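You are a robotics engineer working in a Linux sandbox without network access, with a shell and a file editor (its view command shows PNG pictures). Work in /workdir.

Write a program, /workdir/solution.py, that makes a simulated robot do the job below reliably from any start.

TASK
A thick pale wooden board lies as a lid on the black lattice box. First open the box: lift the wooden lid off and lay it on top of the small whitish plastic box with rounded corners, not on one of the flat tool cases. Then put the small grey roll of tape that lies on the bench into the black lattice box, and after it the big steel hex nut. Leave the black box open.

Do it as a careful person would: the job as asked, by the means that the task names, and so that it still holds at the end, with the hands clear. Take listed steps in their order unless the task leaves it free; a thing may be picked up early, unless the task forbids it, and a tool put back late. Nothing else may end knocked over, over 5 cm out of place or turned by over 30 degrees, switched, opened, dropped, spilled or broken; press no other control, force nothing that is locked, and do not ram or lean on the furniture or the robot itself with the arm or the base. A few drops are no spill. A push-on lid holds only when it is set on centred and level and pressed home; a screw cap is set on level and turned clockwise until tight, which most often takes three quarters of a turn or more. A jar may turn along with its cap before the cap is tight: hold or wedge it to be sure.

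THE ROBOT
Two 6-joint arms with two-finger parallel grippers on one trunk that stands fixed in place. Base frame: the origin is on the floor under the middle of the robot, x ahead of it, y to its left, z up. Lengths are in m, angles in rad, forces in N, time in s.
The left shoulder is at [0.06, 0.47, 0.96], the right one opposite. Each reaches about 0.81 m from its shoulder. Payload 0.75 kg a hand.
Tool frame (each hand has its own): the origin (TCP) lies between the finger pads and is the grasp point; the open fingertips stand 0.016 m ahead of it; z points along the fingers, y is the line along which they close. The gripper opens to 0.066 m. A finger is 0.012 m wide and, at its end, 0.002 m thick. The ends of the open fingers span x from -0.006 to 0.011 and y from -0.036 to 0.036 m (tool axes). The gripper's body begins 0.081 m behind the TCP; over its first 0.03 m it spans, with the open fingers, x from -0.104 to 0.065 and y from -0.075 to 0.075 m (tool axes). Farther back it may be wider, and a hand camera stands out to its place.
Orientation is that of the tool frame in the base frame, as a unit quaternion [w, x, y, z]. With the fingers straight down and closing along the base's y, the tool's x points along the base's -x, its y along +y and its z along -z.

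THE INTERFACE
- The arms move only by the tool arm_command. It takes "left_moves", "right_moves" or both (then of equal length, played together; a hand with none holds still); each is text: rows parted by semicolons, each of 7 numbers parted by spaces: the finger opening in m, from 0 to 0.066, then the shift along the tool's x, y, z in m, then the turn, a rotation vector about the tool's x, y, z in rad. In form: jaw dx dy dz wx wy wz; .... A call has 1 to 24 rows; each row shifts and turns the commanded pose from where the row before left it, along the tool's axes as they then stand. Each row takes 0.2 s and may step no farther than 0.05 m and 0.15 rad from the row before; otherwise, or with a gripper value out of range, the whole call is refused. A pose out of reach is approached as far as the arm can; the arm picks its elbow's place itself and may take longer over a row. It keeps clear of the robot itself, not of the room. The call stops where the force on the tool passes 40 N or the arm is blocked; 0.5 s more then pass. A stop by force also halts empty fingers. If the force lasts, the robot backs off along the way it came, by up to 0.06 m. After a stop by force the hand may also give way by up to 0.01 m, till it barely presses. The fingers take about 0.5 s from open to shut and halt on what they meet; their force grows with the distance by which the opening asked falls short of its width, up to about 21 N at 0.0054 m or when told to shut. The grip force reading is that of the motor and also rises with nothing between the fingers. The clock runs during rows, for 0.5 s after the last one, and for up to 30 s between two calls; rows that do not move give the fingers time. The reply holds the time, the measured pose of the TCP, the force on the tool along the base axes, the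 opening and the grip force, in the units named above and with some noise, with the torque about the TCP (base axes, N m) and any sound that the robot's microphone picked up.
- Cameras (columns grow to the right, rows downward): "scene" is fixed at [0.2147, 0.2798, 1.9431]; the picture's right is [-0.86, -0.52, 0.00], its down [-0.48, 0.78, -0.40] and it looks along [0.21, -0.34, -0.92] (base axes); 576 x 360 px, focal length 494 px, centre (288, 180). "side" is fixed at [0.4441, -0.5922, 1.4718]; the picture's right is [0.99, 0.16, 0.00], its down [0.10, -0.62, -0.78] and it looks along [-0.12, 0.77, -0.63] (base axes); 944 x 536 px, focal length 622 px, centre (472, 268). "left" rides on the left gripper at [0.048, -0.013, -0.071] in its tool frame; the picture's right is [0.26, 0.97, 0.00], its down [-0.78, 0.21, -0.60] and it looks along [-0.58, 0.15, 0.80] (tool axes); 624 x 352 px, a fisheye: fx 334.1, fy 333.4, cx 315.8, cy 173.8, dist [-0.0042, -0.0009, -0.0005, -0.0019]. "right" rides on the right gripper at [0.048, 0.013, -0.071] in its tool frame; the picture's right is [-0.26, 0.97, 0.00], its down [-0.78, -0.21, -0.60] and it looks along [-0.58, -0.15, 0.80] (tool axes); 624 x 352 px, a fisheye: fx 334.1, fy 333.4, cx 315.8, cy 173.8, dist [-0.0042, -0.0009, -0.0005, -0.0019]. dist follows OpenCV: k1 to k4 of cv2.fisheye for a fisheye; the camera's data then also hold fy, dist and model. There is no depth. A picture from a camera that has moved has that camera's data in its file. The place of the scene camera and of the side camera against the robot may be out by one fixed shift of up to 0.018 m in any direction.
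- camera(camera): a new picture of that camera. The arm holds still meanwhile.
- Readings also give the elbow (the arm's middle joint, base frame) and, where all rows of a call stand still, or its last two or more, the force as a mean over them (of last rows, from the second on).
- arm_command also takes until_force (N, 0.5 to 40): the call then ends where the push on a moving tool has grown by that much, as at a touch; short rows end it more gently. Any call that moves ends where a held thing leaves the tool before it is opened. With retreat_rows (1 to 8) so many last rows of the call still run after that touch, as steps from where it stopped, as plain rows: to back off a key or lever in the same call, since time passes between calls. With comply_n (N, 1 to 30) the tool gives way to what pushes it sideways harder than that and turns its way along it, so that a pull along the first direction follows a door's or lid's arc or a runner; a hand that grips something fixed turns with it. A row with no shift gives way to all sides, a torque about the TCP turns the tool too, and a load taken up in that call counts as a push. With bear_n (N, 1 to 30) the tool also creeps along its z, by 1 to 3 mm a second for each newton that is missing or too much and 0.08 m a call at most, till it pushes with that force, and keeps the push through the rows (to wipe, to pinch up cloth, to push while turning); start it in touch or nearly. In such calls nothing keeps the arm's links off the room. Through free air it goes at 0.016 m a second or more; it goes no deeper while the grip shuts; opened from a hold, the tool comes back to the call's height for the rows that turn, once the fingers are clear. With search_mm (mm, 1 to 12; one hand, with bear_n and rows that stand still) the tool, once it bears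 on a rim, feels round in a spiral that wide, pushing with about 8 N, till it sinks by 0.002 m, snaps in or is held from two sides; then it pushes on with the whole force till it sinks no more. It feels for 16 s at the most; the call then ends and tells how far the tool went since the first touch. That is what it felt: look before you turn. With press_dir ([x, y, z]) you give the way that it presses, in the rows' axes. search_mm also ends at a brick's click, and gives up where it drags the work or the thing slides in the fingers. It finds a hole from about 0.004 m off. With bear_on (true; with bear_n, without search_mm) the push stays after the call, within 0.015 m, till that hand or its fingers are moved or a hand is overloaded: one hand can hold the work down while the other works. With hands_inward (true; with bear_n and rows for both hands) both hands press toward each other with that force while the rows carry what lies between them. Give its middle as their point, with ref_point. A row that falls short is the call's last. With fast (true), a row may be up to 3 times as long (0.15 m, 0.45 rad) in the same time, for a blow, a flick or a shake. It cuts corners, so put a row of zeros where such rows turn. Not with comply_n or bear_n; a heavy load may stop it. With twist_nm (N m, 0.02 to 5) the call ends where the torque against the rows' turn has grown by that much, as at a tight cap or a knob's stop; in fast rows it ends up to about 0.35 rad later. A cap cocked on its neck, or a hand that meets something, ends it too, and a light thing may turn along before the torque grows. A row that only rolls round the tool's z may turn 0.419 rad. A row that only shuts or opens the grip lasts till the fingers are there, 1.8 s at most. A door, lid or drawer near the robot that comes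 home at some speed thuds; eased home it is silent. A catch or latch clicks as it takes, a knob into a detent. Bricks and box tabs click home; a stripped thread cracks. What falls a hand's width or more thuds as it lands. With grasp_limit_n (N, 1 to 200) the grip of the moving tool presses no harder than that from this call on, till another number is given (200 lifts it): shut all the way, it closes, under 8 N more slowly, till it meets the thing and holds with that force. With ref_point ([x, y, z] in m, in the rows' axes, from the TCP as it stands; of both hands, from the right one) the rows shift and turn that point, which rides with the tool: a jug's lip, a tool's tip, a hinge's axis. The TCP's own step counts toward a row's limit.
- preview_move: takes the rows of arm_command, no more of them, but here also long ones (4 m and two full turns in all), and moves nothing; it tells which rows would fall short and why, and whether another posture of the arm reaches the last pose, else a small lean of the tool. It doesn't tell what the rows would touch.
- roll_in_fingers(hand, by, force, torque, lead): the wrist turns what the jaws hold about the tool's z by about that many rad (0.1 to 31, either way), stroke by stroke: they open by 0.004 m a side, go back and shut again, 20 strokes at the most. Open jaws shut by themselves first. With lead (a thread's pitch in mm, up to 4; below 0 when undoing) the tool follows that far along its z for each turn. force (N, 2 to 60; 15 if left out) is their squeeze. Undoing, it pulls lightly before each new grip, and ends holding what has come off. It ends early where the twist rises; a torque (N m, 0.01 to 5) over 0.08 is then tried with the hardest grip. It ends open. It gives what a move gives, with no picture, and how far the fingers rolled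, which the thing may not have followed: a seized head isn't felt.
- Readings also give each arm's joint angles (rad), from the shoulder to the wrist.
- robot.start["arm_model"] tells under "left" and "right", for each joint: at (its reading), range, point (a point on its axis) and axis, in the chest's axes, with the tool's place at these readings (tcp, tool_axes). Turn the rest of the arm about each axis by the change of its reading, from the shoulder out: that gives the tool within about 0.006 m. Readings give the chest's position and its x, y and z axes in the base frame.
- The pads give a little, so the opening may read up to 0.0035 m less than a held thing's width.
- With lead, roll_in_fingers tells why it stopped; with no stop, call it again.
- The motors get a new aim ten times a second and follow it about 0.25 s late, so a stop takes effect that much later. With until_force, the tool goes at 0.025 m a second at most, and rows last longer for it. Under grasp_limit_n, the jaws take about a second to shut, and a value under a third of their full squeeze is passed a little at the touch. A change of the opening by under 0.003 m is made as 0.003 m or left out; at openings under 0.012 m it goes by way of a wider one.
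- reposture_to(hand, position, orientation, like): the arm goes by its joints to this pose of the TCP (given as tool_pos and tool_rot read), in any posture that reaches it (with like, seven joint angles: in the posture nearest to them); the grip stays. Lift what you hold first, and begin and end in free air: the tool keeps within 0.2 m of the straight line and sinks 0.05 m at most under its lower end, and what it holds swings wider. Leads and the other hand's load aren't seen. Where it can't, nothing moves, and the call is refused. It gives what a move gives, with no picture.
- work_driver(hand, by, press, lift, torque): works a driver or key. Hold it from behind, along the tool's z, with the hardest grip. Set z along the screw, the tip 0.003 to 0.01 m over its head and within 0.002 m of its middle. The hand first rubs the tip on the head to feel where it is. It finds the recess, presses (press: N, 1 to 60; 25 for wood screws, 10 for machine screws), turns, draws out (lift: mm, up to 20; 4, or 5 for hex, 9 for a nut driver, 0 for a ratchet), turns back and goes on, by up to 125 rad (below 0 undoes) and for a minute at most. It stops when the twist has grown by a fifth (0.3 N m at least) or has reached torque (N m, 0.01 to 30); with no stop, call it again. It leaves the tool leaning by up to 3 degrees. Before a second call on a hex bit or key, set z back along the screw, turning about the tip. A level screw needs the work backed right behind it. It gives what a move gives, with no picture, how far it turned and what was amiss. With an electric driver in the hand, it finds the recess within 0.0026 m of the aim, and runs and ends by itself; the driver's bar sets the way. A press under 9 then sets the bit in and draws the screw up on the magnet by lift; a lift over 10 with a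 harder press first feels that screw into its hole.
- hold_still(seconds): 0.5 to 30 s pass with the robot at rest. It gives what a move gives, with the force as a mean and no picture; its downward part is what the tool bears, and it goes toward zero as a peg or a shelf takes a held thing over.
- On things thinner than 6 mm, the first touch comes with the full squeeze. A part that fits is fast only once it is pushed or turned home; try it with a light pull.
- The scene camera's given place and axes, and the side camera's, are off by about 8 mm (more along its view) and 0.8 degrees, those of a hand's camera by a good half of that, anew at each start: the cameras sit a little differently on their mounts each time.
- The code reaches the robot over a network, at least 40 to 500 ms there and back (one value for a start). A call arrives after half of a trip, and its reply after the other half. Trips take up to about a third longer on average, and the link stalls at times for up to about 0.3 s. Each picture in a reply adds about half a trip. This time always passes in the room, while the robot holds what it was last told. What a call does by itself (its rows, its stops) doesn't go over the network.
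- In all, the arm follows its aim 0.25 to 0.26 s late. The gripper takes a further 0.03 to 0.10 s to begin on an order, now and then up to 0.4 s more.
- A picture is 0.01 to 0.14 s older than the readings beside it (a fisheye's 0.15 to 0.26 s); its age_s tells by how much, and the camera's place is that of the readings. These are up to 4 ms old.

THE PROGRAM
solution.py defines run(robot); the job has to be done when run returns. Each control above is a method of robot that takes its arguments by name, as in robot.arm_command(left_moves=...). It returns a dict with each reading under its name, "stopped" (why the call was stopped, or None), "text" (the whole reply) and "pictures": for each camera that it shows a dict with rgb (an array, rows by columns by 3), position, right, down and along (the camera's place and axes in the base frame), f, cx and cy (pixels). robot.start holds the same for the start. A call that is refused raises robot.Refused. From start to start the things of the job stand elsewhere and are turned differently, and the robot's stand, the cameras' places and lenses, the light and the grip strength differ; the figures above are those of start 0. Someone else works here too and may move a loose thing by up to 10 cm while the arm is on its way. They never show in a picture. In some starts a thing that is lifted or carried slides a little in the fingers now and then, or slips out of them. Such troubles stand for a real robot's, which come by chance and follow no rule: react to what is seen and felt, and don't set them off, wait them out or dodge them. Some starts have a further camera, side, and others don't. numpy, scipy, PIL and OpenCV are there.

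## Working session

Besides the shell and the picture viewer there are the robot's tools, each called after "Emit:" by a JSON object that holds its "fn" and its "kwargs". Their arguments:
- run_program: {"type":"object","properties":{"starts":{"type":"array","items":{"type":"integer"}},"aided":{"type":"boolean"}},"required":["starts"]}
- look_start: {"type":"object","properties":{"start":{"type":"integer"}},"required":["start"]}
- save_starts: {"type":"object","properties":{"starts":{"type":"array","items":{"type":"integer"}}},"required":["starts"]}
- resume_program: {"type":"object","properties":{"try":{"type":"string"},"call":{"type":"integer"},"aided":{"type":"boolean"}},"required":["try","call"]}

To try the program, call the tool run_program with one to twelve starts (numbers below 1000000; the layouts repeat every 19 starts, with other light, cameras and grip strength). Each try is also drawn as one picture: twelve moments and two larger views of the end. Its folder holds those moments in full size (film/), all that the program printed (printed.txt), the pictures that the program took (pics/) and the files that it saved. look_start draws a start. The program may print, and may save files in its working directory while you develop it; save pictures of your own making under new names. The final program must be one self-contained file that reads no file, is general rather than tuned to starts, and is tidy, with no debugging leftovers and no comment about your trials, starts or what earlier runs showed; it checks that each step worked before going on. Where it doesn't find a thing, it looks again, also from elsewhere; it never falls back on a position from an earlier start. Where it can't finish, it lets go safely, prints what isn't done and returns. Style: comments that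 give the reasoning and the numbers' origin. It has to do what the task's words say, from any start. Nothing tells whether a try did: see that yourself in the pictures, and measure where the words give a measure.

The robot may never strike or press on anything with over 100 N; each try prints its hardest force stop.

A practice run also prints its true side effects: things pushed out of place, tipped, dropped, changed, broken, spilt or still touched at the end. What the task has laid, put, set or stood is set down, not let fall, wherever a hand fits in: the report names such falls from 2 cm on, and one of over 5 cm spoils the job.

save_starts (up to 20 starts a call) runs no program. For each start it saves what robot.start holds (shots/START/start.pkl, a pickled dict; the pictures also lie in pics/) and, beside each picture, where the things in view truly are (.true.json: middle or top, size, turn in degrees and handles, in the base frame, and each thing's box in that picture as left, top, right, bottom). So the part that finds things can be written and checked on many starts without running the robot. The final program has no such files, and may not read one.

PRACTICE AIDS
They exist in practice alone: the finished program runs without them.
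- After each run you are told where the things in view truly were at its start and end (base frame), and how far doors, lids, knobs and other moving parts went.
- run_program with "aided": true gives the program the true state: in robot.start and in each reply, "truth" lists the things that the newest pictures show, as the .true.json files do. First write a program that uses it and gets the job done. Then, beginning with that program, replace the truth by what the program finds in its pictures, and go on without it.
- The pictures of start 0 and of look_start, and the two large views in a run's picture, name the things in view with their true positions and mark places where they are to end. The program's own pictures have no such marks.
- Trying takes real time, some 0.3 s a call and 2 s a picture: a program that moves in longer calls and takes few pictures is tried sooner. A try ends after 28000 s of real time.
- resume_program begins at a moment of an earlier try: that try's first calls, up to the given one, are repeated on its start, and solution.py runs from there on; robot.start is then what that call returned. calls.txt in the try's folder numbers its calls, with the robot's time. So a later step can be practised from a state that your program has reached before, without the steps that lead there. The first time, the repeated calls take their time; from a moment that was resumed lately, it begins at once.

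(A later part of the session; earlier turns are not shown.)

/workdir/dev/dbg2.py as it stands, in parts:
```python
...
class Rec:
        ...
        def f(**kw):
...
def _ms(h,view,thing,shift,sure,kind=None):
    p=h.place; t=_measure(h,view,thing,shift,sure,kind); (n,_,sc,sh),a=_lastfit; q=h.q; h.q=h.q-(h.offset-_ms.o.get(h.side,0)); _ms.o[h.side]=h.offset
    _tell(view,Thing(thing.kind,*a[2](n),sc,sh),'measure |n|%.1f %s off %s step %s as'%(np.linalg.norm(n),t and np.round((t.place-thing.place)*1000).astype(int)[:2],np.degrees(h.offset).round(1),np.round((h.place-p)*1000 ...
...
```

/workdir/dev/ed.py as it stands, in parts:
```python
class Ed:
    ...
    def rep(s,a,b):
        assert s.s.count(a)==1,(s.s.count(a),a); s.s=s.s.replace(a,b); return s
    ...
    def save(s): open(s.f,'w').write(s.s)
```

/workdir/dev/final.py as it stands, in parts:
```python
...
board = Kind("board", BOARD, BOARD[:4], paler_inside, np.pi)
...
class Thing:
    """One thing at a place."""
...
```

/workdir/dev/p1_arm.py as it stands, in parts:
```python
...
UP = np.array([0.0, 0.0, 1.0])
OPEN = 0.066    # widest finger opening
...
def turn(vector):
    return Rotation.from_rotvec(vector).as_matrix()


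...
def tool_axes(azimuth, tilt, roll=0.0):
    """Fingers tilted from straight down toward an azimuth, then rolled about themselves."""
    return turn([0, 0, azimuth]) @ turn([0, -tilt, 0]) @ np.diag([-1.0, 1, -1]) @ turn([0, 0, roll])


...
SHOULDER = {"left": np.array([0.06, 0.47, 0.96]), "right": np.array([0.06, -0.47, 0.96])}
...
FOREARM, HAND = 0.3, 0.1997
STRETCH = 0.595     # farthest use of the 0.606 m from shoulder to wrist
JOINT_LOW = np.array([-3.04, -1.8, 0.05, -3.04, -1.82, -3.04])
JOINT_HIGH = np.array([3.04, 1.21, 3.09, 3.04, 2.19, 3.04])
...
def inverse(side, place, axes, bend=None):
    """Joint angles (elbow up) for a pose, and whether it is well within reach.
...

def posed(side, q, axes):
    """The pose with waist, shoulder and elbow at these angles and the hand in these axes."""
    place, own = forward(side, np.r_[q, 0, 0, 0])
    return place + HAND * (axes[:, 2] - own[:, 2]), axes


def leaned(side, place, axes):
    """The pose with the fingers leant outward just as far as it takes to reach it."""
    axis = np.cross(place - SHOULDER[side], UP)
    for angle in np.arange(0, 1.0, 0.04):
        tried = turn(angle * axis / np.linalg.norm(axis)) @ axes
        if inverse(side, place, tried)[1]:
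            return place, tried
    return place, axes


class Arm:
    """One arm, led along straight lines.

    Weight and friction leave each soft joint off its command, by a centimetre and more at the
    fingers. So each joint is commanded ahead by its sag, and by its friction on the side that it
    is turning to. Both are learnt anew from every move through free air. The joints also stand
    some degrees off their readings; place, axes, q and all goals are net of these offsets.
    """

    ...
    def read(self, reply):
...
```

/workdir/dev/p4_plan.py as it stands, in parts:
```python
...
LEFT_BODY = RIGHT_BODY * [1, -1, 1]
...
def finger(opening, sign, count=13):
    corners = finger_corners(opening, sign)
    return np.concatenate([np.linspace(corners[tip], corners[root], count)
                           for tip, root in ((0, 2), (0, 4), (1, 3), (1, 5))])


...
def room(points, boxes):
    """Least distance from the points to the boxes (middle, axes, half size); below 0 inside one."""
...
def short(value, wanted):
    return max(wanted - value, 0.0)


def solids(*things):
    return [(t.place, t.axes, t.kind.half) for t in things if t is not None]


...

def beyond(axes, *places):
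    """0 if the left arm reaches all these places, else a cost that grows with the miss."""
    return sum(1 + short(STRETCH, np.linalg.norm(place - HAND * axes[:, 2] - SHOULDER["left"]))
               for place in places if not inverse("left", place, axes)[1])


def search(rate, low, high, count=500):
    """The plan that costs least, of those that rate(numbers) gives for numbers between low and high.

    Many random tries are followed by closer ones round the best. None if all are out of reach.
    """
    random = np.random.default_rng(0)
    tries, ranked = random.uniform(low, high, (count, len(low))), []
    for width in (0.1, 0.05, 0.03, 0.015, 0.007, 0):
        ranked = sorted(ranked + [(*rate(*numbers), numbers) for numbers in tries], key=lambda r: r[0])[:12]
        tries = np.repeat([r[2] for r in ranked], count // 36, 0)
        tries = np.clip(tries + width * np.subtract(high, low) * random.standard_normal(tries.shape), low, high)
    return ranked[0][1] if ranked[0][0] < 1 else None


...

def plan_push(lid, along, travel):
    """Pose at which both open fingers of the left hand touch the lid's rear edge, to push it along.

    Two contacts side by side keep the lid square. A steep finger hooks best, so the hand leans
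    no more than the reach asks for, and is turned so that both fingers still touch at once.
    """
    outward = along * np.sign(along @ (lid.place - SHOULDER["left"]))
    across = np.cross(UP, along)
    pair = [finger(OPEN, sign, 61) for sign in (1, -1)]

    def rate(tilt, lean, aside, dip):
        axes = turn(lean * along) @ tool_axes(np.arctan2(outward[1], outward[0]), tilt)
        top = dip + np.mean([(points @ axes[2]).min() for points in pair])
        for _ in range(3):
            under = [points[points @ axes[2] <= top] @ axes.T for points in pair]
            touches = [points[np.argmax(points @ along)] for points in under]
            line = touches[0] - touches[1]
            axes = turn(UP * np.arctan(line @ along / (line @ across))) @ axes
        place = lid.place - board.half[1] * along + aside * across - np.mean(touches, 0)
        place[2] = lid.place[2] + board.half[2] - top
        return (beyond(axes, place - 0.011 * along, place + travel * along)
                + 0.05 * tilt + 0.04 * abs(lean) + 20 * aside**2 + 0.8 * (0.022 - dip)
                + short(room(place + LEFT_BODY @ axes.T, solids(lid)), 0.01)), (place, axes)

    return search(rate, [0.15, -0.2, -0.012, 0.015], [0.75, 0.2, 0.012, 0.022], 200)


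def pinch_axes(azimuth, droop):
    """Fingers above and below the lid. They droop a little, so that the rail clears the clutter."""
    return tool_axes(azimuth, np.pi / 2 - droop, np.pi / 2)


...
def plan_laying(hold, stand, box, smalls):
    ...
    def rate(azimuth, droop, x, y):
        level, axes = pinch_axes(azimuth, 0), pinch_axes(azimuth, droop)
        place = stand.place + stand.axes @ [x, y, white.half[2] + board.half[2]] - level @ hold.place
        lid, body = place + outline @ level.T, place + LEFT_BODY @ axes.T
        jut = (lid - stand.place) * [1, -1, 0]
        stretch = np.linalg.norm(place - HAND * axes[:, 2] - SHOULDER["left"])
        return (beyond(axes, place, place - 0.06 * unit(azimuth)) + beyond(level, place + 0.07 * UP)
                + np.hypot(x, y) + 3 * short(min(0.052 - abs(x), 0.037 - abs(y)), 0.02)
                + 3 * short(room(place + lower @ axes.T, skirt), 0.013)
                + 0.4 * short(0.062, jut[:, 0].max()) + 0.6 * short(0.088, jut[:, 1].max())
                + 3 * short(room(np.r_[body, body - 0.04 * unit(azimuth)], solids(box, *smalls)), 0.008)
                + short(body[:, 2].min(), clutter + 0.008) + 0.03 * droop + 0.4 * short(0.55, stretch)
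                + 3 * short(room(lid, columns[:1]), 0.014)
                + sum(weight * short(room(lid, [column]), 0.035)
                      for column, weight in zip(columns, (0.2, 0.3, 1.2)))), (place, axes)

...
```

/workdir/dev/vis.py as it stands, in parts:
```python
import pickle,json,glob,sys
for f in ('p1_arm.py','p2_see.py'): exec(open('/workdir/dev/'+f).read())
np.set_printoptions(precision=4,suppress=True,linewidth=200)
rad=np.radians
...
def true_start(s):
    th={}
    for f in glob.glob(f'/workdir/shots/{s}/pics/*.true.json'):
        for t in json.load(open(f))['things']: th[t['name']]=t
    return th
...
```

```bash
cd /workdir/dev; cat p5_job.py
```

```text
# ---------------------------------------------------------------- the job

# Poses (TCP, axes) out of the scene camera's way, and poses from which a hand overlooks the bench.
PARK = {"left": (np.array([0.24, 0.56, 1.14]), tool_axes(0.46, 0)),
        "right": (np.array([0.2, -0.52, 1.14]), tool_axes(-0.35, 0))}
LOOKOUT = {"left": (np.array([0.24, 0.2, 1.12]), tool_axes(-0.75, 0)),
           "right": (np.array([0.24, -0.25, 1.14]), tool_axes(0.7, 0))}
AREA = (0.2, -0.38), (0.72, 0.38)       # the part of the bench that the hands can work on
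HEIGHT = {board: BENCH + 0.11, basket: BENCH + 0.045, white: BENCH + 0.045, tape: BENCH + 0.0175, nut: BENCH + 0.0065}
SURE = {board: 0.6, basket: 0.5, white: 0.55, tape: 0.5, nut: 0.45}    # least score of a true find
WIDTH = {board: (0.034, 0.046), tape: (0.004, 0.016), nut: (0.02, 0.033)}     # openings of a good grip
# The lid is slid this far along the box: 0.048 m of it then overhang, and its middle is 0.022 m inside.
SLIDE = 0.078
CORNER_HOLD = Thing(board, PAD + [0, 0, 0.058], pinch_axes(np.pi / 4, 0).T)     # the lid as it is mostly gripped
TRAVEL = 1.01   # height of the TCP from which fingers and load clear the lid, whose top is at 0.94


class Trouble(Exception):
    """A step that could not be done."""


class Hand(Arm):
    """An arm with the camera on its gripper."""

    def __init__(self, robot, side):
        super().__init__(robot, side)
        self.mount, self.mount_score = None, -1.0      # the camera's place in tool axes
        self.view(robot.start)
        # The offsets turn the hand by 2 to 6 degrees, yet leave its TCP within some millimetres
        # while it points down at the bench. That gives their covariance before any is measured.
        self.measured_at = inverse(side, SHOULDER[side] * [1, 0.4, 1] + [0.35, 0, 0], tool_axes(0, 0))[0]
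        slopes = np.array([forward(side, self.measured_at + change)[0] - forward(side, self.measured_at)[0]
                           for change in 0.001 * np.eye(6)]) / 0.001
        self.doubt = np.linalg.inv(np.diag(np.radians([2, 1.2, 1.5, 3.5, 2.5, 2.5])**-2) + slopes @ slopes.T / 0.004**2)

    def view(self, reply):
        """The hand's picture with the fingers marked in it. Wide open, they show where the camera sits."""
        view = View(reply["pictures"][self.side])
        given = (view.eye - self.reading[0]) @ self.reading[1]
        view.eye, view.axes = self.place + self.axes @ given, view.axes @ self.reading[1] @ self.axes.T
        if self.mount is None or self.opening > OPEN - 0.002:
            numbers, _, score, _ = match_edges(view, lambda eye: finger_edges(self.opening),
                                               lambda numbers: (self.place + self.axes @ numbers * 0.004, self.axes),
                                               3, dark_inside)
            if score > self.mount_score:
                self.mount, self.mount_score = given - numbers * 0.004, score
        view.eye = self.place + self.axes @ self.mount
        for sign in (1, -1):
            view.cover(self.place + finger_corners(self.opening, sign) @ self.axes.T)
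        return view

    def look(self):
        return self.view(self.robot.camera(camera=self.side))

    def to(self, place, axes, step=0.02, within=0.003):
        """Come to rest at a pose in free air; False if the arm was stopped."""
        return self.move((place, axes), step=step) and self.settle(within)

    def holds(self, kind):
        return self.jaw == 0 and WIDTH[kind][0] < self.opening < WIDTH[kind][1]

    def measure(self, view, thing, shift, sure, kind=None):
        """A large thing, known to within shift m, as the hand's picture has it; None if it is not there.

        The thing stands level at a known height, so the same fit tells how the hand is truly turned
        and how high it is. That refines the joints' offsets, as in a Kalman filter.
        """
        kind = kind or thing.kind
        # The joints' play turns over between postures, by about a degree.
        play = 0.003 + 0.014 * min(np.abs(self.q - self.measured_at).max(), 1)
        root = np.linalg.cholesky(self.doubt + play**2 * np.eye(6))
        believed = forward(self.side, self.q)

        def moved(numbers):
            return Thing(thing.kind, thing.place + numbers[6:9] * [shift, shift, 0.001], thing.yaw + 0.015 * numbers[9])

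        def place(numbers):
            true, there = forward(self.side, self.q + root @ numbers[:6]), moved(numbers)
            back = believed[1] @ true[1].T
            return believed[0] + back @ (there.place - true[0]), back @ there.axes

        numbers, covariance, score, share = match_edges(view, kind.edges, place, 10, kind.contrast)
        if score < sure or share < 0.25:
            return None
        self.doubt, self.measured_at = root @ covariance[:6, :6] @ root.T, self.q
        self.correct(root @ numbers[:6])
        return moved(numbers)

    def hide_in(self, view):
        for part in (RIGHT_BODY if self.side == "right" else LEFT_BODY, fingers(self.opening)):
            view.cover(self.place + part @ self.axes.T)

    def rise(self, height=1.06, step=0.03):
        if self.goal[0][2] < height:
            self.move(leaned(self.side, np.r_[self.goal[0][:2], height], self.goal[1]), step=step)

    def park(self):
        for _ in range(3):
            if np.linalg.norm(self.place - PARK[self.side][0]) < 0.04:
                break
            self.rise(1.1)
            self.jaw = OPEN
            self.move(PARK[self.side])

    def let_go(self):
        """Lower whatever is in the fingers till something takes it over, open, and draw back."""
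        if self.jaw == 0 and self.opening > 0.003:
            self.take_over()
            while (self.goal[0][2] > BENCH and self.place[2] < self.goal[0][2] + 0.012
                   and self.move((self.goal[0] - 0.02 * UP, self.goal[1]), step=0.008, free=False)):
                pass
            self.grip(min(self.opening + 0.024, OPEN))
            self.move((self.place - 0.07 * self.axes[:, 2], self.axes), step=0.01)

    def hold_on(self, lid):
        """The lid's pose in the axes of this hand, with both of them taken as level and equally high."""
        flat = Thing(board, (lid.place - self.place) * [1, 1, 0], lid.yaw)
        return flat.moved(0, pinch_axes(heading(self.axes), 0).T)


class Job:
    def __init__(self, robot):
        self.robot = robot
        self.left, self.right = Hand(robot, "left"), Hand(robot, "right")
        self.scene_error = np.zeros(3)      # how far off the scene camera places things, as a hand sees them
        self.known = {}                     # where each thing was last seen
        self.refuted = []                   # finds that a hand came to and did not see
        self.stowed = []

    # ------------------------------------------------------------ finding things

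    def scene(self):
        view = View(self.robot.camera(camera="scene")["pictures"]["scene"])
        view.eye = view.eye - self.scene_error
        return view

    def overview(self):
        self.left.park()
        self.right.park()
        return self.scene()

    def spot(self, view, kind, hiding=(), expected=None):
        """The thing if this picture shows it, outside the known things that may hide a part of it."""
        clear = view.clear.copy()
        for other in hiding:
            if other in self.known:
                view.cover(self.known[other].corners())
        found = [at_height(view, thing, HEIGHT[kind]) for thing in locate(view, kind, HEIGHT[kind], *AREA, expected)]
        view.clear = clear
        for thing in found:
            thing.score -= 0.1 * sum(other.kind is kind and np.linalg.norm(other.place - thing.place) < 0.02
                                     for other in self.refuted)
        best = max(found, key=lambda thing: thing.score)
        if best.score < SURE[kind]:
            return None
        self.known[kind] = best
        return best

    def find(self, view, kind, hiding=(), expected=None):
        """The thing from this picture, or else from the hands' lookouts and a new overview."""
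        thing = self.spot(view, kind, hiding, expected)
        for hand in (self.right, self.left):
            if thing is None:
                hand.move(LOOKOUT[hand.side])
                thing = self.spot(hand.look(), kind, hiding, expected)
                hand.park()
        thing = thing or self.spot(self.overview(), kind, hiding, expected)
        if thing is None:
            raise Trouble("the %s is not to be seen" % kind.name)
        return thing

    # ------------------------------------------------------------ the lid

    def open_box(self):
        for _ in range(8):
            view = self.overview()
            lid = self.find(view, board)
            if white in self.known and np.all(np.abs(self.known[white].local(lid.place))[:2] < [0.05, 0.036]):
                return
            # The lid hides most of the box, and lies across it.
            box = self.find(view, basket, [board], self.known.get(basket)
                            or Thing(basket, lid.place - 0.065 * UP, lid.yaw + np.pi / 2))
            if np.any(np.abs(box.local(lid.place))[:2] > basket.half[:2]):
                raise Trouble("the lid lies neither on the black box nor on the white one")
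            # It is slid toward the left shoulder.
            along = box.axes[:, 0] * np.sign(box.axes[:, 0] @ (SHOULDER["left"] - box.place))
            for kind in (tape, nut):
                self.spot(view, kind, [board, basket])
            if (lid.place - box.place) @ along < SLIDE - 0.006:
                self.slide_lid(lid, box, along)
            else:
                self.carry_lid(lid, box, self.find(view, white, [board, basket]))
        raise Trouble("the lid did not come to lie on the white box")

    def slide_lid(self, lid, box, along):
        """The lid is too wide to grip from above, so it is slid out till a finger fits under its end."""
        hand = self.left
        outward = lid.place - SHOULDER["left"]
        azimuth = np.arctan2(outward[1], outward[0])
        if not hand.move(leaned("left", lid.place + 0.15 * UP - 0.1 * unit(azimuth), tool_axes(azimuth, 0.09))):
            return
        # The hand's first picture of the lid shows how far off the scene camera is.
        seen = hand.measure(hand.look(), lid, 0.004 if self.scene_error.any() else 0.014, 0.55)
        if seen is None:
            return
        shift = (seen.place - lid.place) * [1, 1, 0] * (not self.scene_error.any())
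        self.shift_scene(shift)
        goal = box.place + shift + SLIDE * along
        way = (goal - seen.place) * [1, 1, 0]
        plan = plan_push(Thing(board, seen.place, box.yaw + np.pi / 2), along, way @ along)
        if plan is None:
            raise Trouble("the lid's rear edge is out of reach")
        touch, axes = plan
        clear = touch - 0.011 * along
        if hand.move((clear - 0.06 * axes[:, 2], axes), step=0.03) and hand.to(clear, axes, 0.015, 0.004):
            # A little too far would tip the lid off, so the push stops short and the camera tells the rest.
            step = way - min(0.012, 0.5 * way @ along) * along
            for _ in range(4):
                touch = touch + step
                seen = (hand.move((touch, axes), step=0.008, free=False)
                        and hand.measure(hand.look(), seen.moved(step), 0.008, 0.55))
                if not seen or (goal - seen.place) @ along < 0.002:
                    break
                step = min((goal - seen.place) @ along, 0.015) * along
            clear = hand.goal[0] - 0.012 * along
        hand.move((clear, axes), (clear + 0.05 * UP, axes), step=0.012)

    def shift_scene(self, shift):
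        self.scene_error = self.scene_error - shift
        self.known = {kind: thing.moved(shift) for kind, thing in self.known.items()}

    def carry_lid(self, lid, box, stand):
        """Take the lid by its overhang and lay it on the white box. The next overview tells if it lies there."""
        hand = self.left
        smalls = [self.known.get(tape), self.known.get(nut)]
        laying = plan_laying(CORNER_HOLD, stand, box, smalls)
        plan = laying and plan_pinch(lid, box, [stand, *smalls], heading(laying[1]))
        if plan is None:
            raise Trouble("the lid's overhang or the white box is out of reach")
        hold = self.pinch_lid(lid, *plan)
        if hold is None:
            return
        unloaded = hand.sag.copy()
        place, axes = hand.goal
        hand.move((place + 0.07 * UP, pinch_axes(heading(axes), 0.04)), step=0.012)
        hand.settle(0.008, 1)
        # Stations short of the laying pose and above it; at each, the cameras check lid and white box.
        stations = approach = [(0.15, 0.075), (0.06, 0.075), (0.015, 0.06), (0, 0.04)]
        planned, error = None, np.zeros(3)
        for _ in range(12):
            if not hand.holds(board):
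                print("The lid has left the fingers.")
                return hand.let_go()
            hold, error, stand = self.watch_lid(hold, error, stand)
            if planned is None or np.abs(np.r_[hold.place, stand.place] - planned).max() > 0.006:
                laying, planned = plan_laying(hold, stand, box, smalls), np.r_[hold.place, stand.place]
                if laying is None:
                    raise Trouble("the white box is out of reach")
            place, axes = laying[0] + error, laying[1]
            if not stations and np.linalg.norm((place - hand.place)[:2]) < 0.006:
                return self.lay_lid(place[2], axes, unloaded)
            (back, over), *stations = stations or approach[-1:]
            outward = unit(inverse("left", place, axes)[0][0])
            hand.reach_out(place + over * UP - back * outward, pinch_axes(heading(axes), 0.04))
        raise Trouble("the lid could not be brought over the white box")

    def watch_lid(self, hold, error, stand):
        """How the lid now sits in the fingers, how far the loaded arm is off, and where the white box is.

        The scene camera sees both the lid and the white box, so its own error drops out.
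        """
        hand = self.left
        carried = hold.moved(hand.place, hand.axes)
        seen = fit(hand.look(), carried, 0.005, 0.004, 0.05, 0.05, board_side)
        if seen.score > 0.4:
            carried, hold = seen, hand.hold_on(seen)
        view = self.scene()
        hand.hide_in(view)
        seen = fit(view, carried.moved(-error), 0.008, 0.002, 0.05, 0.02)
        if seen.score > 0.55:
            error = (carried.place - seen.place) * [1, 1, 0]
        view.cover(carried.moved(-error).corners())
        return hold, error, self.spot(view, white, [basket], stand) or stand

    def lay_lid(self, height, axes, unloaded):
        """Let the lid down and hand its weight over before the fingers open, or the arm would spring up."""
        hand = self.left
        hand.lower(height, axes)
        hand.sag = unloaded
        hand.move(hand.goal, step=0.01, free=False)
        hand.grip(0.05)
        hand.grip(OPEN)
        place = np.r_[hand.place[:2], height]
        # The fingers have 0.013 m of room on either side, so the height is put right on the way out.
        for back in (0.005, 0.025, 0.075):
            hand.move((place - back * axes[:, 2], axes), step=0.008)

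    def pinch_lid(self, lid, place, axes, step):
        """Grip the lid's overhang. Returns the lid's pose in tool axes, or None.

        The open fingers have only 0.013 m of room over and under the lid, so the hand's camera
        leads them in: from above, from beside the lid, and once more when they are round it.
        """
        hand, seen = self.left, lid
        if not hand.move((place - step + 0.11 * UP, axes)):
            return None
        for offset in (0.06 * UP - step, -step, -0.25 * step):
            if not hand.to(place + seen.place - lid.place + offset, axes, 0.012):
                break
            seen = hand.measure(hand.look(), seen, 0.003, 0.34, board_side)
            if seen is None:
                break
        else:
            if hand.to(place + seen.place - lid.place, axes, 0.008):
                hold = hand.hold_on(seen)
                hand.grip(0)
                if hand.holds(board):
                    return hold
                hand.grip(OPEN)
        hand.move((np.r_[(place - step)[:2], hand.goal[0][2]], axes), step=0.01, free=False)
        return None

    # ------------------------------------------------------------ the tape and the nut

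    def stow(self, kind):
        for _ in range(6):
            view = self.overview()
            box = self.find(view, basket, [board], self.known[basket])
            if kind is tape:
                self.spot(view, nut, [board, basket])
            thing = self.find(view, kind, [board, basket, white])
            grip = self.pick(view, thing)
            if grip and self.set_in(box, *grip):
                return
            self.left.let_go()
        raise Trouble("the %s did not come to lie in the black box" % kind.name)

    def pick(self, overview, thing):
        """Grip and lift the thing; gives its pose in the hand, the hand's axes and opening, or None."""
        hand, kind = self.left, thing.kind
        others = [other for other in self.known.values() if other.kind is not kind]

        def cluttered(points):
            # The bench's wood is yellow-red; rags, tools and paper are greyer.
            return np.mean(overview.colours(overview.pixels(points))[:, 2] < 0.6 * wood)

        wood = np.percentile(face_colours(overview, thing, 2.0)[:, 2], 75)
        plan = plan_grip(thing, solids(*others), cluttered)
        if plan is None:
            raise Trouble("the %s is out of reach" % kind.name)
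        place, axes, opening = plan
        high = place - 0.1 * axes[:, 2]
        if not hand.move(leaned("left", np.r_[high[:2], TRAVEL + 0.02], axes)):
            return None
        error = np.zeros(3)
        for back, within in ((0.1, 0.03), (0.04, 0.012)):
            if not hand.to(*leaned("left", place + error - back * axes[:, 2], axes)):
                return None
            middle = thing.place + error
            seen = locate(hand.look(), kind, middle[2], middle[:2] - within, middle[:2] + within)[0]
            if seen.score < SURE[kind]:
                self.refuted.append(thing)
                hand.move(leaned("left", high + error, axes), step=0.02)
                return None
            error = seen.place - thing.place
            if back == 0.1 and kind is nut:
                thing = Thing(kind, thing.place, seen.yaw)
                place, axes, opening = plan_grip(thing, solids(*others), cluttered) or plan
            hand.jaw = opening
        if hand.to(place + error, axes, 0.01):
            hand.grip(0)
        hold = thing.moved(-place).moved(np.zeros(3), axes.T)
        if not hand.holds(kind):
            hand.grip(opening)
        hand.move(leaned("left", place + error - 0.1 * axes[:, 2], axes), step=0.015)
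        return (hold, axes, opening) if hand.holds(kind) else None

    def set_in(self, box, hold, gripped, opening):
        """Stand the held thing in the black box; True if it is then seen there."""
        hand, kind = self.left, hold.kind
        plan = plan_setting(hold, gripped, opening, box, solids(self.known[board], *self.stowed))
        if plan is None:
            raise Trouble("the black box is out of reach")
        place, axes = plan
        hand.rise(TRAVEL, 0.02)
        if not (hand.holds(kind) and hand.move(leaned("left", np.r_[place[:2], TRAVEL], axes), step=0.025)
                and hand.to(*leaned("left", place + 0.11 * UP, axes))):
            return False
        view = hand.look()
        view.cover(hold.moved(hand.place, hand.axes).corners())
        seen = hand.measure(view, box, 0.006, 0.5)
        if seen is None:
            return False
        error = seen.place - box.place
        if not (hand.to(*leaned("left", place + error + 0.03 * UP, axes), 0.015)
                and hand.move((place + error + 0.002 * UP, axes), step=0.008)):
            return False
        hand.settle(0.005, 1)
        hand.grip(opening)
        hand.move(leaned("left", place + error + 0.06 * UP, axes), step=0.015)
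        middle = place + error + axes @ hold.place
        seen = locate(hand.look(), kind, HEIGHT[kind] + 0.004, middle[:2] - 0.03, middle[:2] + 0.03)[0]
        self.stowed.append(Thing(kind, middle - error, 0))
        self.known.pop(kind)
        return True


def run(robot):
    job = Job(robot)
    try:
        job.open_box()
        job.stow(tape)
        job.stow(nut)
        job.overview()
        print("Done: the lid lies on the white box, the tape and the nut in the black box.")
    except Trouble as trouble:
        print("Not done:", trouble)
        job.left.let_go()
        job.overview()
```

```bash
cd /workdir/dev; cat dbg2.py; cat s.py; cat t13.py; cat ov.py; cat ed.py
```

```text
import pickle,sys
np.set_printoptions(precision=4,suppress=True,linewidth=220)
class Rec:
    def __init__(s,robot):
        s.r=robot; s.start=robot.start; s.Refused=robot.Refused; s.log=[('start',{},robot.start)]; s.fits=[]; s.T={}
    def __getattr__(s,n):
        def f(**kw):
            r=getattr(s.r,n)(**kw); s.log.append((n,dict(kw,tag=_who()),r))
            for t in r.get('truth') or []: s.T[t['name']]=t
            if n=='camera':
                r['pictures'][kw['camera']]['index']=len(s.log)-1
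                print('  [%d] %s %s'%(len(s.log)-1,kw['camera'],_who()),*['%s %s/%.0f/%d'%(k,np.round(np.array(s.T[v]['centre'])*1000).astype(int),s.T[v]['yaw'],s.T[v]['tilt']) for k,v in _N.items() if v in s.T and s.T[v]!=_last.get(v) and (v not in _last or any(s.T[v][q]!=_last[v][q] for q in('centre','yaw','tilt')))]); _last.update(s.T)
            else:
                for k in r:
                    if k not in s.start and k not in('truth','taken') and 'joints allow' not in k: print('  EXTRA',k,str(r[k])[:150])
            return r
        return f
_N={'board':'shelf board','black box':'plastic basket','white box':'screw assortment box','tape':'tape roll','nut':'hex nut'}; _last={}
def _who():
    f=sys._getframe(1)
    while f:
        if isinstance(f.f_locals.get('self'),Job) and f.f_code.co_name not in('scene','overview','spot'): return f.f_code.co_name
        f=f.f_back
    return ''
def _tell(view,t,what,kind=None):
    tr=_R.T.get(_N[t.kind.name]); e=''
    if tr: e='true err %s yaw %.0f'%(np.round((t.place-tr['centre'])*1000).astype(int),np.degrees((t.yaw-np.radians(tr['yaw'])-(t.kind is nut)*np.pi/6+t.kind.period/2)%(t.kind.period or 1e-9)-t.kind.period/2))
    print('      %s %s %s yaw %.0f tilt %.0f score %.2f share %.2f'%(what,t.kind.name,np.round(t.place*1000).astype(int),np.degrees(t.yaw),np.degrees(np.arccos(min(t.axes[2,2],1))),t.score,t.share),e)
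    k=kind or t.kind; pts=t.place+k.edges((view.eye-t.place)@t.axes)[0]@t.axes.T; px=view.pixels(pts)
    _R.fits.append((view.picture.get('index'),t.kind.name,t.score,px,view.sees(px),view.eye,np.packbits(view.clear),t.place,t.axes))
_fit,_locate,_move,_grip,_run=fit,locate,Arm.follow,Arm.grip,run
def fit(view,guess,*a):
    t=_fit(view,guess,*a)
    if sys._getframe(1).f_code.co_name!='locate': _tell(view,t,'fit %s'%np.round((t.place-guess.place)*1000).astype(int),a[4] if len(a)>4 else None)
    return t
_me,_measure=match_edges,Hand.measure
def match_edges(*a):
    global _lastfit
    _lastfit=_me(*a),a; return _lastfit[0]
def _ms(h,view,thing,shift,sure,kind=None):
    p=h.place; t=_measure(h,view,thing,shift,sure,kind); (n,_,sc,sh),a=_lastfit; q=h.q; h.q=h.q-(h.offset-_ms.o.get(h.side,0)); _ms.o[h.side]=h.offset
    _tell(view,Thing(thing.kind,*a[2](n),sc,sh),'measure |n|%.1f %s off %s step %s as'%(np.linalg.norm(n),t and np.round((t.place-thing.place)*1000).astype(int)[:2],np.degrees(h.offset).round(1),np.round((h.place-p)*1000).astype(int)),kind); h.q=q; return t
_ms.o={}; Hand.measure=_ms
def locate(view,*a,**k):
    r=_locate(view,*a,**k); o=[t for t in r if np.linalg.norm(t.place[:2]-r[0].place[:2])>.02][:1]
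    _tell(view,r[0],'locate(next %.2f)'%(o[0].score if o else 0)); return r
def _m(a,*st,**k):
    ok=_move(a,*st,**k); r=a.reply
    print('%6.1f %-9s'%(r['clock'],_who()[:9]),a.side[0],np.round(a.place*1000).astype(int),'err',np.round((a.place-a.goal[0])*1000).astype(int),'rot %.1f'%np.degrees(np.linalg.norm(turn_of(a.axes@a.goal[1].T))),'F',np.round(r[a.side+'_wrist_force']).astype(int),'jaw',a.opening,'q2 %.2f'%a.q[2]); return ok
def _g(a,jaw,**k):
    ok=_grip(a,jaw,**k); print('%6.1f grip'%a.reply['clock'],jaw,np.round(a.place*1000).astype(int),'opening',a.opening,'force',a.reply[a.side+'_grip_force']); return ok
Arm.follow,Arm.grip=_m,_g
def run(robot):
    global _R
    _R=Rec(robot)
    try: _run(_R)
    finally: pickle.dump((_R.log,_R.fits),open('log.pkl','wb'))
# short summary of runs: python s.py 026
import glob,sys,re
for d in sorted(glob.glob('/workdir/runs/%s*'%sys.argv[1])):
    L=open(d+'/printed.txt').read().splitlines(); print('==',d.split('/')[-1],len(L))
    for l in L:
        if re.search(r'^[A-Za-z]|EXTRA|None|Error|grip 0 ',l) : print('   ',l[:170])
exec(open('/workdir/dev/vis.py').read()); exec(open('/workdir/dev/p4_plan.py').read())
import time,os
deg=np.degrees
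def az(A): return deg(np.arctan2(A[1,2],A[0,2]))
def tl(A): return deg(np.arccos(-A[2,2]))
for s in (map(int,sys.argv[1:]) if sys.argv[1:] else range(19)):
    T=true_start(s); g=lambda n,k,d=0: Thing(k,T[n]['centre'],rad(T[n]['yaw'])+d)
    lid,box,st,tp,nt=g('shelf board',board),g('plastic basket',basket),g('screw assortment box',white),g('tape roll',tape),g('hex nut',nut,np.pi/6)
    rag=[(np.array(T['bundled rag']['centre']),np.eye(3),np.array([.048,.035,.017]))]
    cart=[(np.array([tp.place[0]+.045,tp.place[1]-.45,.91]),turn([0,0,rad(2)]),np.array([.1,.13,.1])),(np.array([tp.place[0]+.33,tp.place[1]-.17,.89]),np.eye(3),np.array([.11,.1,.08]))]
    u=box.axes[:,0]*(1 if box.axes[:,0]@unit(-.6)<0 else -1); t0=time.time()
    P=plan_push(lid,u,.078); o='%2d push tilt %2.0f lean %2.0f cl %2.0f'%(s,tl(P[1]),deg(P[1][2,1]),1e3*room(P[0]+LEFT_BODY@P[1].T,solids(lid)))
    lid=Thing(board,lid.place+.078*u,lid.yaw); nom=Thing(board,PAD+0.058*UP,pinch_axes(0,0).T@turn([0,0,np.pi/4])); nom.kind=board; a0=heading(plan_laying(nom,st,box,[tp,nt])[1]); p,A,stp=plan_pinch(lid,box,[st,tp,nt],a0); A0=pinch_axes(heading(A),0); lev=leverage(p,A); hold=Thing(board,A0.T@(lid.place-p),A0.T@lid.axes)
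    H=np.r_[LEFT_BODY,fingers(OPEN)]; f=unit(rad(az(A))); edge=(board.half[:2]/np.abs(f@lid.axes)[:2]).min(); r=hold.place[2]-TIP
    o+=' | lev %.2f'%lev; o+=' pinch dr %2.0f in %3.0f/%2.0f'%(90-tl(A),deg(np.arctan2(stp[1],stp[0])),np.linalg.norm(stp)*1e3); o+=' az %2.0f r %2.0f d %2.0f cl %2.0f'%(az(A),r*1e3,(edge-r)*1e3,1e3*min(room(p-u*stp+H@A.T,solids(st,tp)+rag) for u in(0,.5,1)))
    p,A=plan_laying(hold,st,box,[tp,nt]); A0=pinch_axes(heading(A),0); lid=Thing(board,p+A0@hold.place,A0@hold.axes); L=lid.place+surface(-board.half,board.half)@lid.axes.T
    o+=' | a0 %3.0f dr %2.0f q2 %.2f'%(deg(a0),90-tl(A),inverse('left',p,A)[0][2]); o+=' lay az %3.0f off %3.0f %3.0f fin %2.0f cart %3.0f %3.0f bask %3.0f rag %2.0f'%(az(A),*((lid.place-st.place)@st.axes)[:2]*1e3,1e3*room(p+H@A.T,solids(st)),1e3*room(L,cart[:1]),1e3*room(L,cart[1:]),1e3*room(L,solids(box)),1e3*room(p+H@A.T,rag+solids(tp)))
    print(o); o='      '
    if os.environ.get('Q'): continue
    inside=[]
    for t,oth in((tp,[nt]),(nt,[])):
        B=solids(lid,st,box,*oth); p,A,op=plan_grip(t,B,lambda pts:np.mean([room(q[None],rag)<.003 for q in pts])); Hh=np.r_[LEFT_BODY,fingers(op)]
        o+=' | ln %2.0f'%deg(A[2,1]); o+=' %s tilt %2.0f q6 %4.1f cl %2.0f'%(t.kind.name,tl(A),inverse('left',p,A)[0][5],1e3*room(p+Hh@A.T,B+rag))
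        hold=Thing(t.kind,A.T@(t.place-p),A.T@t.axes); p,A=plan_setting(hold,A,op,box,solids(lid,*inside)); n=Thing(t.kind,p+A@hold.place,A@hold.axes)
        o+=' set %3.0f ask %2.0f cl %2.0f'%(((n.place-box.place)@box.axes)[0]*1e3,deg(np.arccos(min(n.axes[2,2],1))),1e3*room(p+Hh@A.T,walls(box)+solids(lid,*inside))); inside.append(Thing(t.kind,n.place,0))
    print(o,'%.1fs'%(time.time()-t0))
# overlays: python ov.py run [indices or camera/tag filters]
import pickle,sys,cv2,numpy as np,glob
L,F=pickle.load(open(glob.glob('/workdir/runs/%s*/log.pkl'%sys.argv[1])[0],'rb')); ims=[]; sel=sys.argv[2:]
for i,(n,kw,r) in enumerate(L):
    if n!='camera' or (sel and not(str(i) in sel or kw['camera'] in sel or kw['tag'] in sel or kw['camera']+':'+kw['tag'] in sel)): continue
    im=r['pictures'][kw['camera']]['rgb'][...,::-1].copy(); txt='%d %s'%(i,kw['tag'])
    for f in F:
        if f[0]!=i: continue
        txt+=' %.2f'%f[2]
        for p,s in zip(f[3],f[4]): cv2.circle(im,tuple(np.clip(np.round(p*16),-1e6,1e6).astype(int)),10,(0,255,0) if s else (255,0,255),-1,cv2.LINE_AA,4)
    cv2.putText(im,txt,(4,16),0,.5,(0,0,0),3); cv2.putText(im,txt,(4,16),0,.5,(0,255,255),1); ims.append(cv2.copyMakeBorder(im,0,360-im.shape[0],0,624-im.shape[1],0))
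c=min(3,len(ims)); ims+=[ims[0]*0]*(-len(ims)%c)
cv2.imwrite('/workdir/dev/m1.png',np.vstack([np.hstack(ims[k:k+c]) for k in range(0,len(ims),c)]))
class Ed:
    def __init__(s,f): s.f='/workdir/dev/'+f; s.s=open(s.f).read()
    def rep(s,a,b):
        assert s.s.count(a)==1,(s.s.count(a),a); s.s=s.s.replace(a,b); return s
    def span(s,a,b,new):
        i=s.s.index(a); j=s.s.index(b,i) if b else len(s.s); s.s=s.s[:i]+new+s.s[j:]; return s
    def save(s): open(s.f,'w').write(s.s)
```

```bash
cd /workdir/dev; cat vis.py; cat > e1.py <<'EOF'
from ed import Ed
d=Ed('dbg2.py')
d.rep("class Rec:","""_print=print; _log=open('log.txt','w')
def print(*a):
    _print(*a,file=_log,flush=True)
    if str(a[0])[:1].isalpha(): _print(*a)
class Rec:""")
d.rep("and 'joints allow' not in k:","and 'joints allow' not in k and 'mean force' not in k and 'stops so far' not in k:")
d.rep("    global _R\n","    global _R,_log\n    _log=open('log.txt','w'); _last.clear(); _ms.o.clear()\n")
d.rep("_print=print; _log=open('log.txt','w')","_print=print")
d.save()
Ed('s.py').rep("printed.txt","log.txt").save()

a=Ed('p1_arm.py')
a.rep("STRETCH = 0.595     # farthest use of the 0.606 m from shoulder to wrist\n",
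"""# From shoulder to wrist it is 0.606 m at most. The straighter the elbow, the larger the force that its
# friction reads as: about 35 N at the first distance, and more than the robot's 40 N stop at the second.
EASY_STRETCH, STRETCH = 0.56, 0.585
""")
a.rep('''def posed(side, q, axes):''','''def stretch(side, place, axes):
    """Distance from shoulder to wrist."""
    return np.linalg.norm(place - HAND * axes[:, 2] - SHOULDER[side])


def posed(side, q, axes):''')
a.span('def leaned(','class Arm:','''def leaned(side, place, axes):
    """The pose with the fingers leant outward just as far as it takes to reach it with ease."""
    axis = np.cross(place - SHOULDER[side], UP)
    tries = [turn(angle * axis / np.linalg.norm(axis)) @ axes for angle in np.arange(0, 1.0, 0.04)]
    return place, min(tries, key=lambda tried: max(stretch(side, place, tried), EASY_STRETCH)
                      + (not inverse(side, place, tried)[1]))


''')
a.save()

p=Ed('p4_plan.py')
p.span('def beyond(','def search(','''def beyond(axes, *places):
    """Cost of these places for the left arm: none in easy reach, 1 or more out of reach."""
    return sum((not inverse("left", place, axes)[1]) + short(EASY_STRETCH, stretch("left", place, axes))
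               for place in places)


''')
p.span('def plan_push(','def pinch_axes(','''def plan_push(lid, along):
    """The way on which both open fingers of the left hand push the lid along: (travel, TCP, axes).

    Two contacts side by side keep the lid square. A steep finger hooks best, so the hand leans no
    more than the reach asks for. It comes upright as it pushes, so that the elbow stands still.
    """
    outward, across = np.arctan2(-along[1], -along[0]), np.cross(UP, along)
    pair = [finger(OPEN, sign, 61) for sign in (1, -1)]

    def touching(tilt, lean, aside, dip):
        axes = turn(lean * along) @ tool_axes(outward, tilt)
        top = dip + np.mean([(points @ axes[2]).min() for points in pair])
        for _ in range(3):
            under = [points[points @ axes[2] <= top] @ axes.T for points in pair]
            touches = [points[np.argmax(points @ along)] for points in under]
            line = touches[0] - touches[1]
            axes = turn(UP * np.arctan(line @ along / (line @ across))) @ axes
        place = lid.place - board.half[1] * along + aside * across - np.mean(touches, 0)
        return np.r_[place[:2], lid.place[2] + board.half[2] - top], axes

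    def rate(tilt, lean, aside, dip):
        place, axes = touching(tilt, lean, aside, dip)
        return (beyond(axes, place, place - 0.06 * axes[:, 2]) + 0.05 * tilt + 0.04 * abs(lean) + 20 * aside**2
                + 0.8 * (0.022 - dip) + short(room(place + LEFT_BODY @ axes.T, solids(lid)), 0.01)), (tilt, lean, aside, dip)

    numbers = search(rate, [0.3, -0.25, -0.02, 0.015], [0.8, 0.25, 0.02, 0.022], 200)
    if numbers is None:
        return None
    way, span = [], stretch("left", *touching(*numbers))
    for tilt in numbers[0] + np.arange(0.1, -0.65, -0.005):
        place, axes = touching(tilt, *numbers[1:])
        wrist = place - HAND * axes[:, 2] - SHOULDER["left"]
        travel = -wrist @ along - np.sqrt(max((wrist @ along)**2 - wrist @ wrist + span**2, 0))
        way.append((travel, place + travel * along, axes))
    return way


''')
p.rep('''        stretch = np.linalg.norm(place - HAND * axes[:, 2] - SHOULDER["left"])
''','')
p.rep("0.4 * short(0.55, stretch)",'0.4 * short(0.55, stretch("left", place, axes))')
p.save()
EOF
python e1.py; cat > t16.py <<'EOF'
exec(open('/workdir/dev/vis.py').read()); exec(open('/workdir/dev/p4_plan.py').read())
import time
deg=np.degrees
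def tl(A): return deg(np.arccos(-A[2,2]))
for s in range(19):
    T=true_start(s); g=lambda n,k,d=0: Thing(k,T[n]['centre'],rad(T[n]['yaw'])+d)
    lid,box=g('shelf board',board),g('plastic basket',basket)
    u=box.axes[:,0]*np.sign(box.axes[:,0]@(SHOULDER['left']-box.place)); t0=time.time()
    W=plan_push(Thing(board,lid.place,box.yaw+np.pi/2),u); tr=np.array([w[0] for w in W]); f=lambda x:W[np.abs(tr-x).argmin()]
    a,b,c=f(-.011),f(0),f(.09)
    print(s,'travel %.3f %.3f mono %d'%(tr[0],tr[-1],np.all(np.diff(tr)>0)),'tilt %2.0f -> %2.0f lean %2.0f'%(tl(b[2]),deg(np.arcsin(-c[2][:,2]@u)),deg(b[2][2,1])),'q2 %.2f pre %.2f'%(inverse('left',*b[1:])[0][2],inverse('left',a[1]-.06*a[2][:,2],a[2])[0][2]),'end q',inverse('left',*c[1:])[0].round(2),inverse('left',*c[1:])[1],'cl %.0f'%(1e3*room(b[1]+LEFT_BODY@b[2].T,solids(lid))),'jump %.1f'%(1e3*np.linalg.norm(np.diff([w[1] for w in W],axis=0),axis=1).max()),'%.1fs'%(time.time()-t0))
EOF
python t16.py
```

```text
import pickle,json,glob,sys
for f in ('p1_arm.py','p2_see.py'): exec(open('/workdir/dev/'+f).read())
np.set_printoptions(precision=4,suppress=True,linewidth=200)
rad=np.radians
def start(s): return pickle.load(open(f'/workdir/shots/{s}/start.pkl','rb'))
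def true_start(s):
    th={}
    for f in glob.glob(f'/workdir/shots/{s}/pics/*.true.json'):
        for t in json.load(open(f))['things']: th[t['name']]=t
    return th
def pose(r,h): return np.array(r[h+'_tool_pos'],float),Rotation.from_quat(np.roll(r[h+'_tool_rot'],-1)).as_matrix()
def canvas(v,k=1): return cv2.resize(np.ascontiguousarray(v.picture['rgb'][...,::-1]),None,fx=k,fy=k,interpolation=cv2.INTER_CUBIC)
def dots(im,v,pts,col,k=1,r=1):
    px=v.pixels(pts)
    for p,s in zip(px,v.sees(px)): cv2.circle(im,tuple(np.round(((p+.5)*k-.5)*16).astype(int).clip(-1e6,1e6).astype(int)),r*12,col if s else (255,0,255),-1,cv2.LINE_AA,4)
def sheet(ims,cols,out):
    H=max(i.shape[0] for i in ims);W=max(i.shape[1] for i in ims);rows=(len(ims)+cols-1)//cols
    M=np.zeros((rows*H,cols*W,3),np.uint8)
    for k,i in enumerate(ims): M[k//cols*H:k//cols*H+i.shape[0],k%cols*W:k%cols*W+i.shape[1]]=i
    cv2.imwrite(out,M)
def label(im,t,y=16): cv2.putText(im,t,(4,y),0,.5,(0,0,0),3); cv2.putText(im,t,(4,y),0,.5,(0,255,255),1); return im
exec(open('/workdir/dev/p3_things.py').read())
class Eye:
    def __init__(s,st,h):
        v=View(st['pictures'][h]); p,R=pose(st,h)
        n,_,s.sc,_=match_edges(v,lambda e:finger_edges(st[h+'_opening']),lambda n:(p+R@n*.004,R),3,dark_inside); n=n*.004
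        s.shift=n; s.mount=R.T@(v.eye-p); s.turn=v.axes@R
    def view(s,pic,opening=.066):
        v=View(pic); R=v.axes.T@s.turn; p=v.eye-R@s.mount; v.eye=v.eye-R@s.shift; v.pivot=p; v.tool=R
        for sg in(1,-1): v.cover(p+finger_corners(opening,sg)@R.T)
        return v
def tpose(t): return np.array(t['centre'],float),turn([0,0,rad(t['yaw'])])
def pics(L,cam):
    last=L[0][2]; T={t['name']:t for t in last.get('truth',[])}
    for i,(n,kw,r) in enumerate(L):
        if 'left_tool_pos' in r: last=r
        for t in r.get('truth') or []: T[t['name']]=t
        if n=='camera' and kw['camera']==cam: yield i,kw.get('tag',''),r['pictures'][cam],last,dict(T)
0 travel -0.017 0.128 mono 1 tilt 34 ->  7 lean -7 q2 0.98 pre 1.14 end q [-0.63  0.67  0.98 -0.04  1.31 -0.58] True cl 17 jump 1.3 0.2s
1 travel -0.019 0.123 mono 1 tilt 22 -> -5 lean -4 q2 0.98 pre 1.02 end q [-0.57  0.67  0.98 -0.1   1.53 -0.54] True cl 34 jump 1.3 0.2s
2 travel -0.019 0.124 mono 1 tilt 24 -> -2 lean -0 q2 0.99 pre 1.01 end q [-0.68  0.67  0.99 -0.03  1.51 -0.68] True cl 31 jump 1.6 0.2s
3 travel -0.019 0.125 mono 1 tilt 25 -> -1 lean  4 q2 0.98 pre 1.04 end q [-0.71  0.67  0.98  0.06  1.47  0.63] True cl 28 jump 1.4 0.2s
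4 travel -0.017 0.128 mono 1 tilt 34 ->  7 lean -7 q2 0.98 pre 1.14 end q [-0.63  0.67  0.98 -0.04  1.31 -0.58] True cl 17 jump 1.3 0.2s
5 travel -0.018 0.124 mono 1 tilt 28 ->  2 lean -0 q2 0.98 pre 1.06 end q [-0.57  0.67  0.98  0.02  1.46 -0.57] True cl 24 jump 1.6 0.2s
6 travel -0.018 0.132 mono 1 tilt 35 ->  6 lean 14 q2 0.98 pre 1.14 end q [-0.66  0.68  0.98  0.08  1.21  0.77] True cl 12 jump 1.2 0.2s
7 travel -0.018 0.124 mono 1 tilt 28 ->  2 lean -0 q2 0.98 pre 1.06 end q [-0.57  0.67  0.98  0.02  1.46 -0.57] True cl 24 jump 1.6 0.2s
8 travel -0.020 0.138 mono 1 tilt 35 ->  8 lean 14 q2 0.98 pre 1.14 end q [-0.71  0.69  0.98  0.03  1.18  0.88] True cl 11 jump 1.3 0.2s
9 travel -0.018 0.124 mono 1 tilt 28 ->  2 lean -0 q2 0.98 pre 1.06 end q [-0.57  0.67  0.98  0.02  1.46 -0.57] True cl 24 jump 1.6 0.2s
10 travel -0.020 0.142 mono 1 tilt 38 -> 11 lean 14 q2 0.97 pre 1.16 end q [-0.64  0.69  0.97  0.    1.15  0.86] True cl 10 jump 1.3 0.2s
11 travel -0.018 0.124 mono 1 tilt 28 ->  2 lean -0 q2 0.98 pre 1.06 end q [-0.57  0.67  0.98  0.02  1.46 -0.57] True cl 24 jump 1.6 0.2s
12 travel -0.020 0.121 mono 1 tilt 18 -> -9 lean -0 q2 1.07 pre 1.05 end q [-0.58  0.62  1.07 -0.09  1.58 -0.57] True cl 39 jump 1.4 0.2s
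13 travel -0.018 0.124 mono 1 tilt 28 ->  2 lean -0 q2 0.98 pre 1.06 end q [-0.57  0.67  0.98  0.02  1.46 -0.57] True cl 24 jump 1.6 0.2s
14 travel -0.020 0.121 mono 1 tilt 18 -> -9 lean -0 q2 1.07 pre 1.05 end q [-0.58  0.62  1.07 -0.09  1.58 -0.57] True cl 39 jump 1.4 0.2s
15 travel -0.014 0.128 mono 0 tilt 42 -> 13 lean -11 q2 0.92 pre 1.17 end q [-0.56  0.71  0.92 -0.06  1.21 -0.46] True cl 10 jump 1.2 0.2s
16 travel -0.020 0.121 mono 1 tilt 18 -> -9 lean -0 q2 1.07 pre 1.05 end q [-0.58  0.62  1.07 -0.09  1.58 -0.57] True cl 39 jump 1.4 0.2s
17 travel -0.020 0.121 mono 1 tilt 18 -> -9 lean -0 q2 1.07 pre 1.05 end q [-0.58  0.62  1.07 -0.09  1.58 -0.57] True cl 39 jump 1.4 0.2s
18 travel -0.019 0.124 mono 1 tilt 24 -> -2 lean -0 q2 0.99 pre 1.01 end q [-0.68  0.67  0.99 -0.03  1.51 -0.68] True cl 31 jump 1.6 0.2s
```

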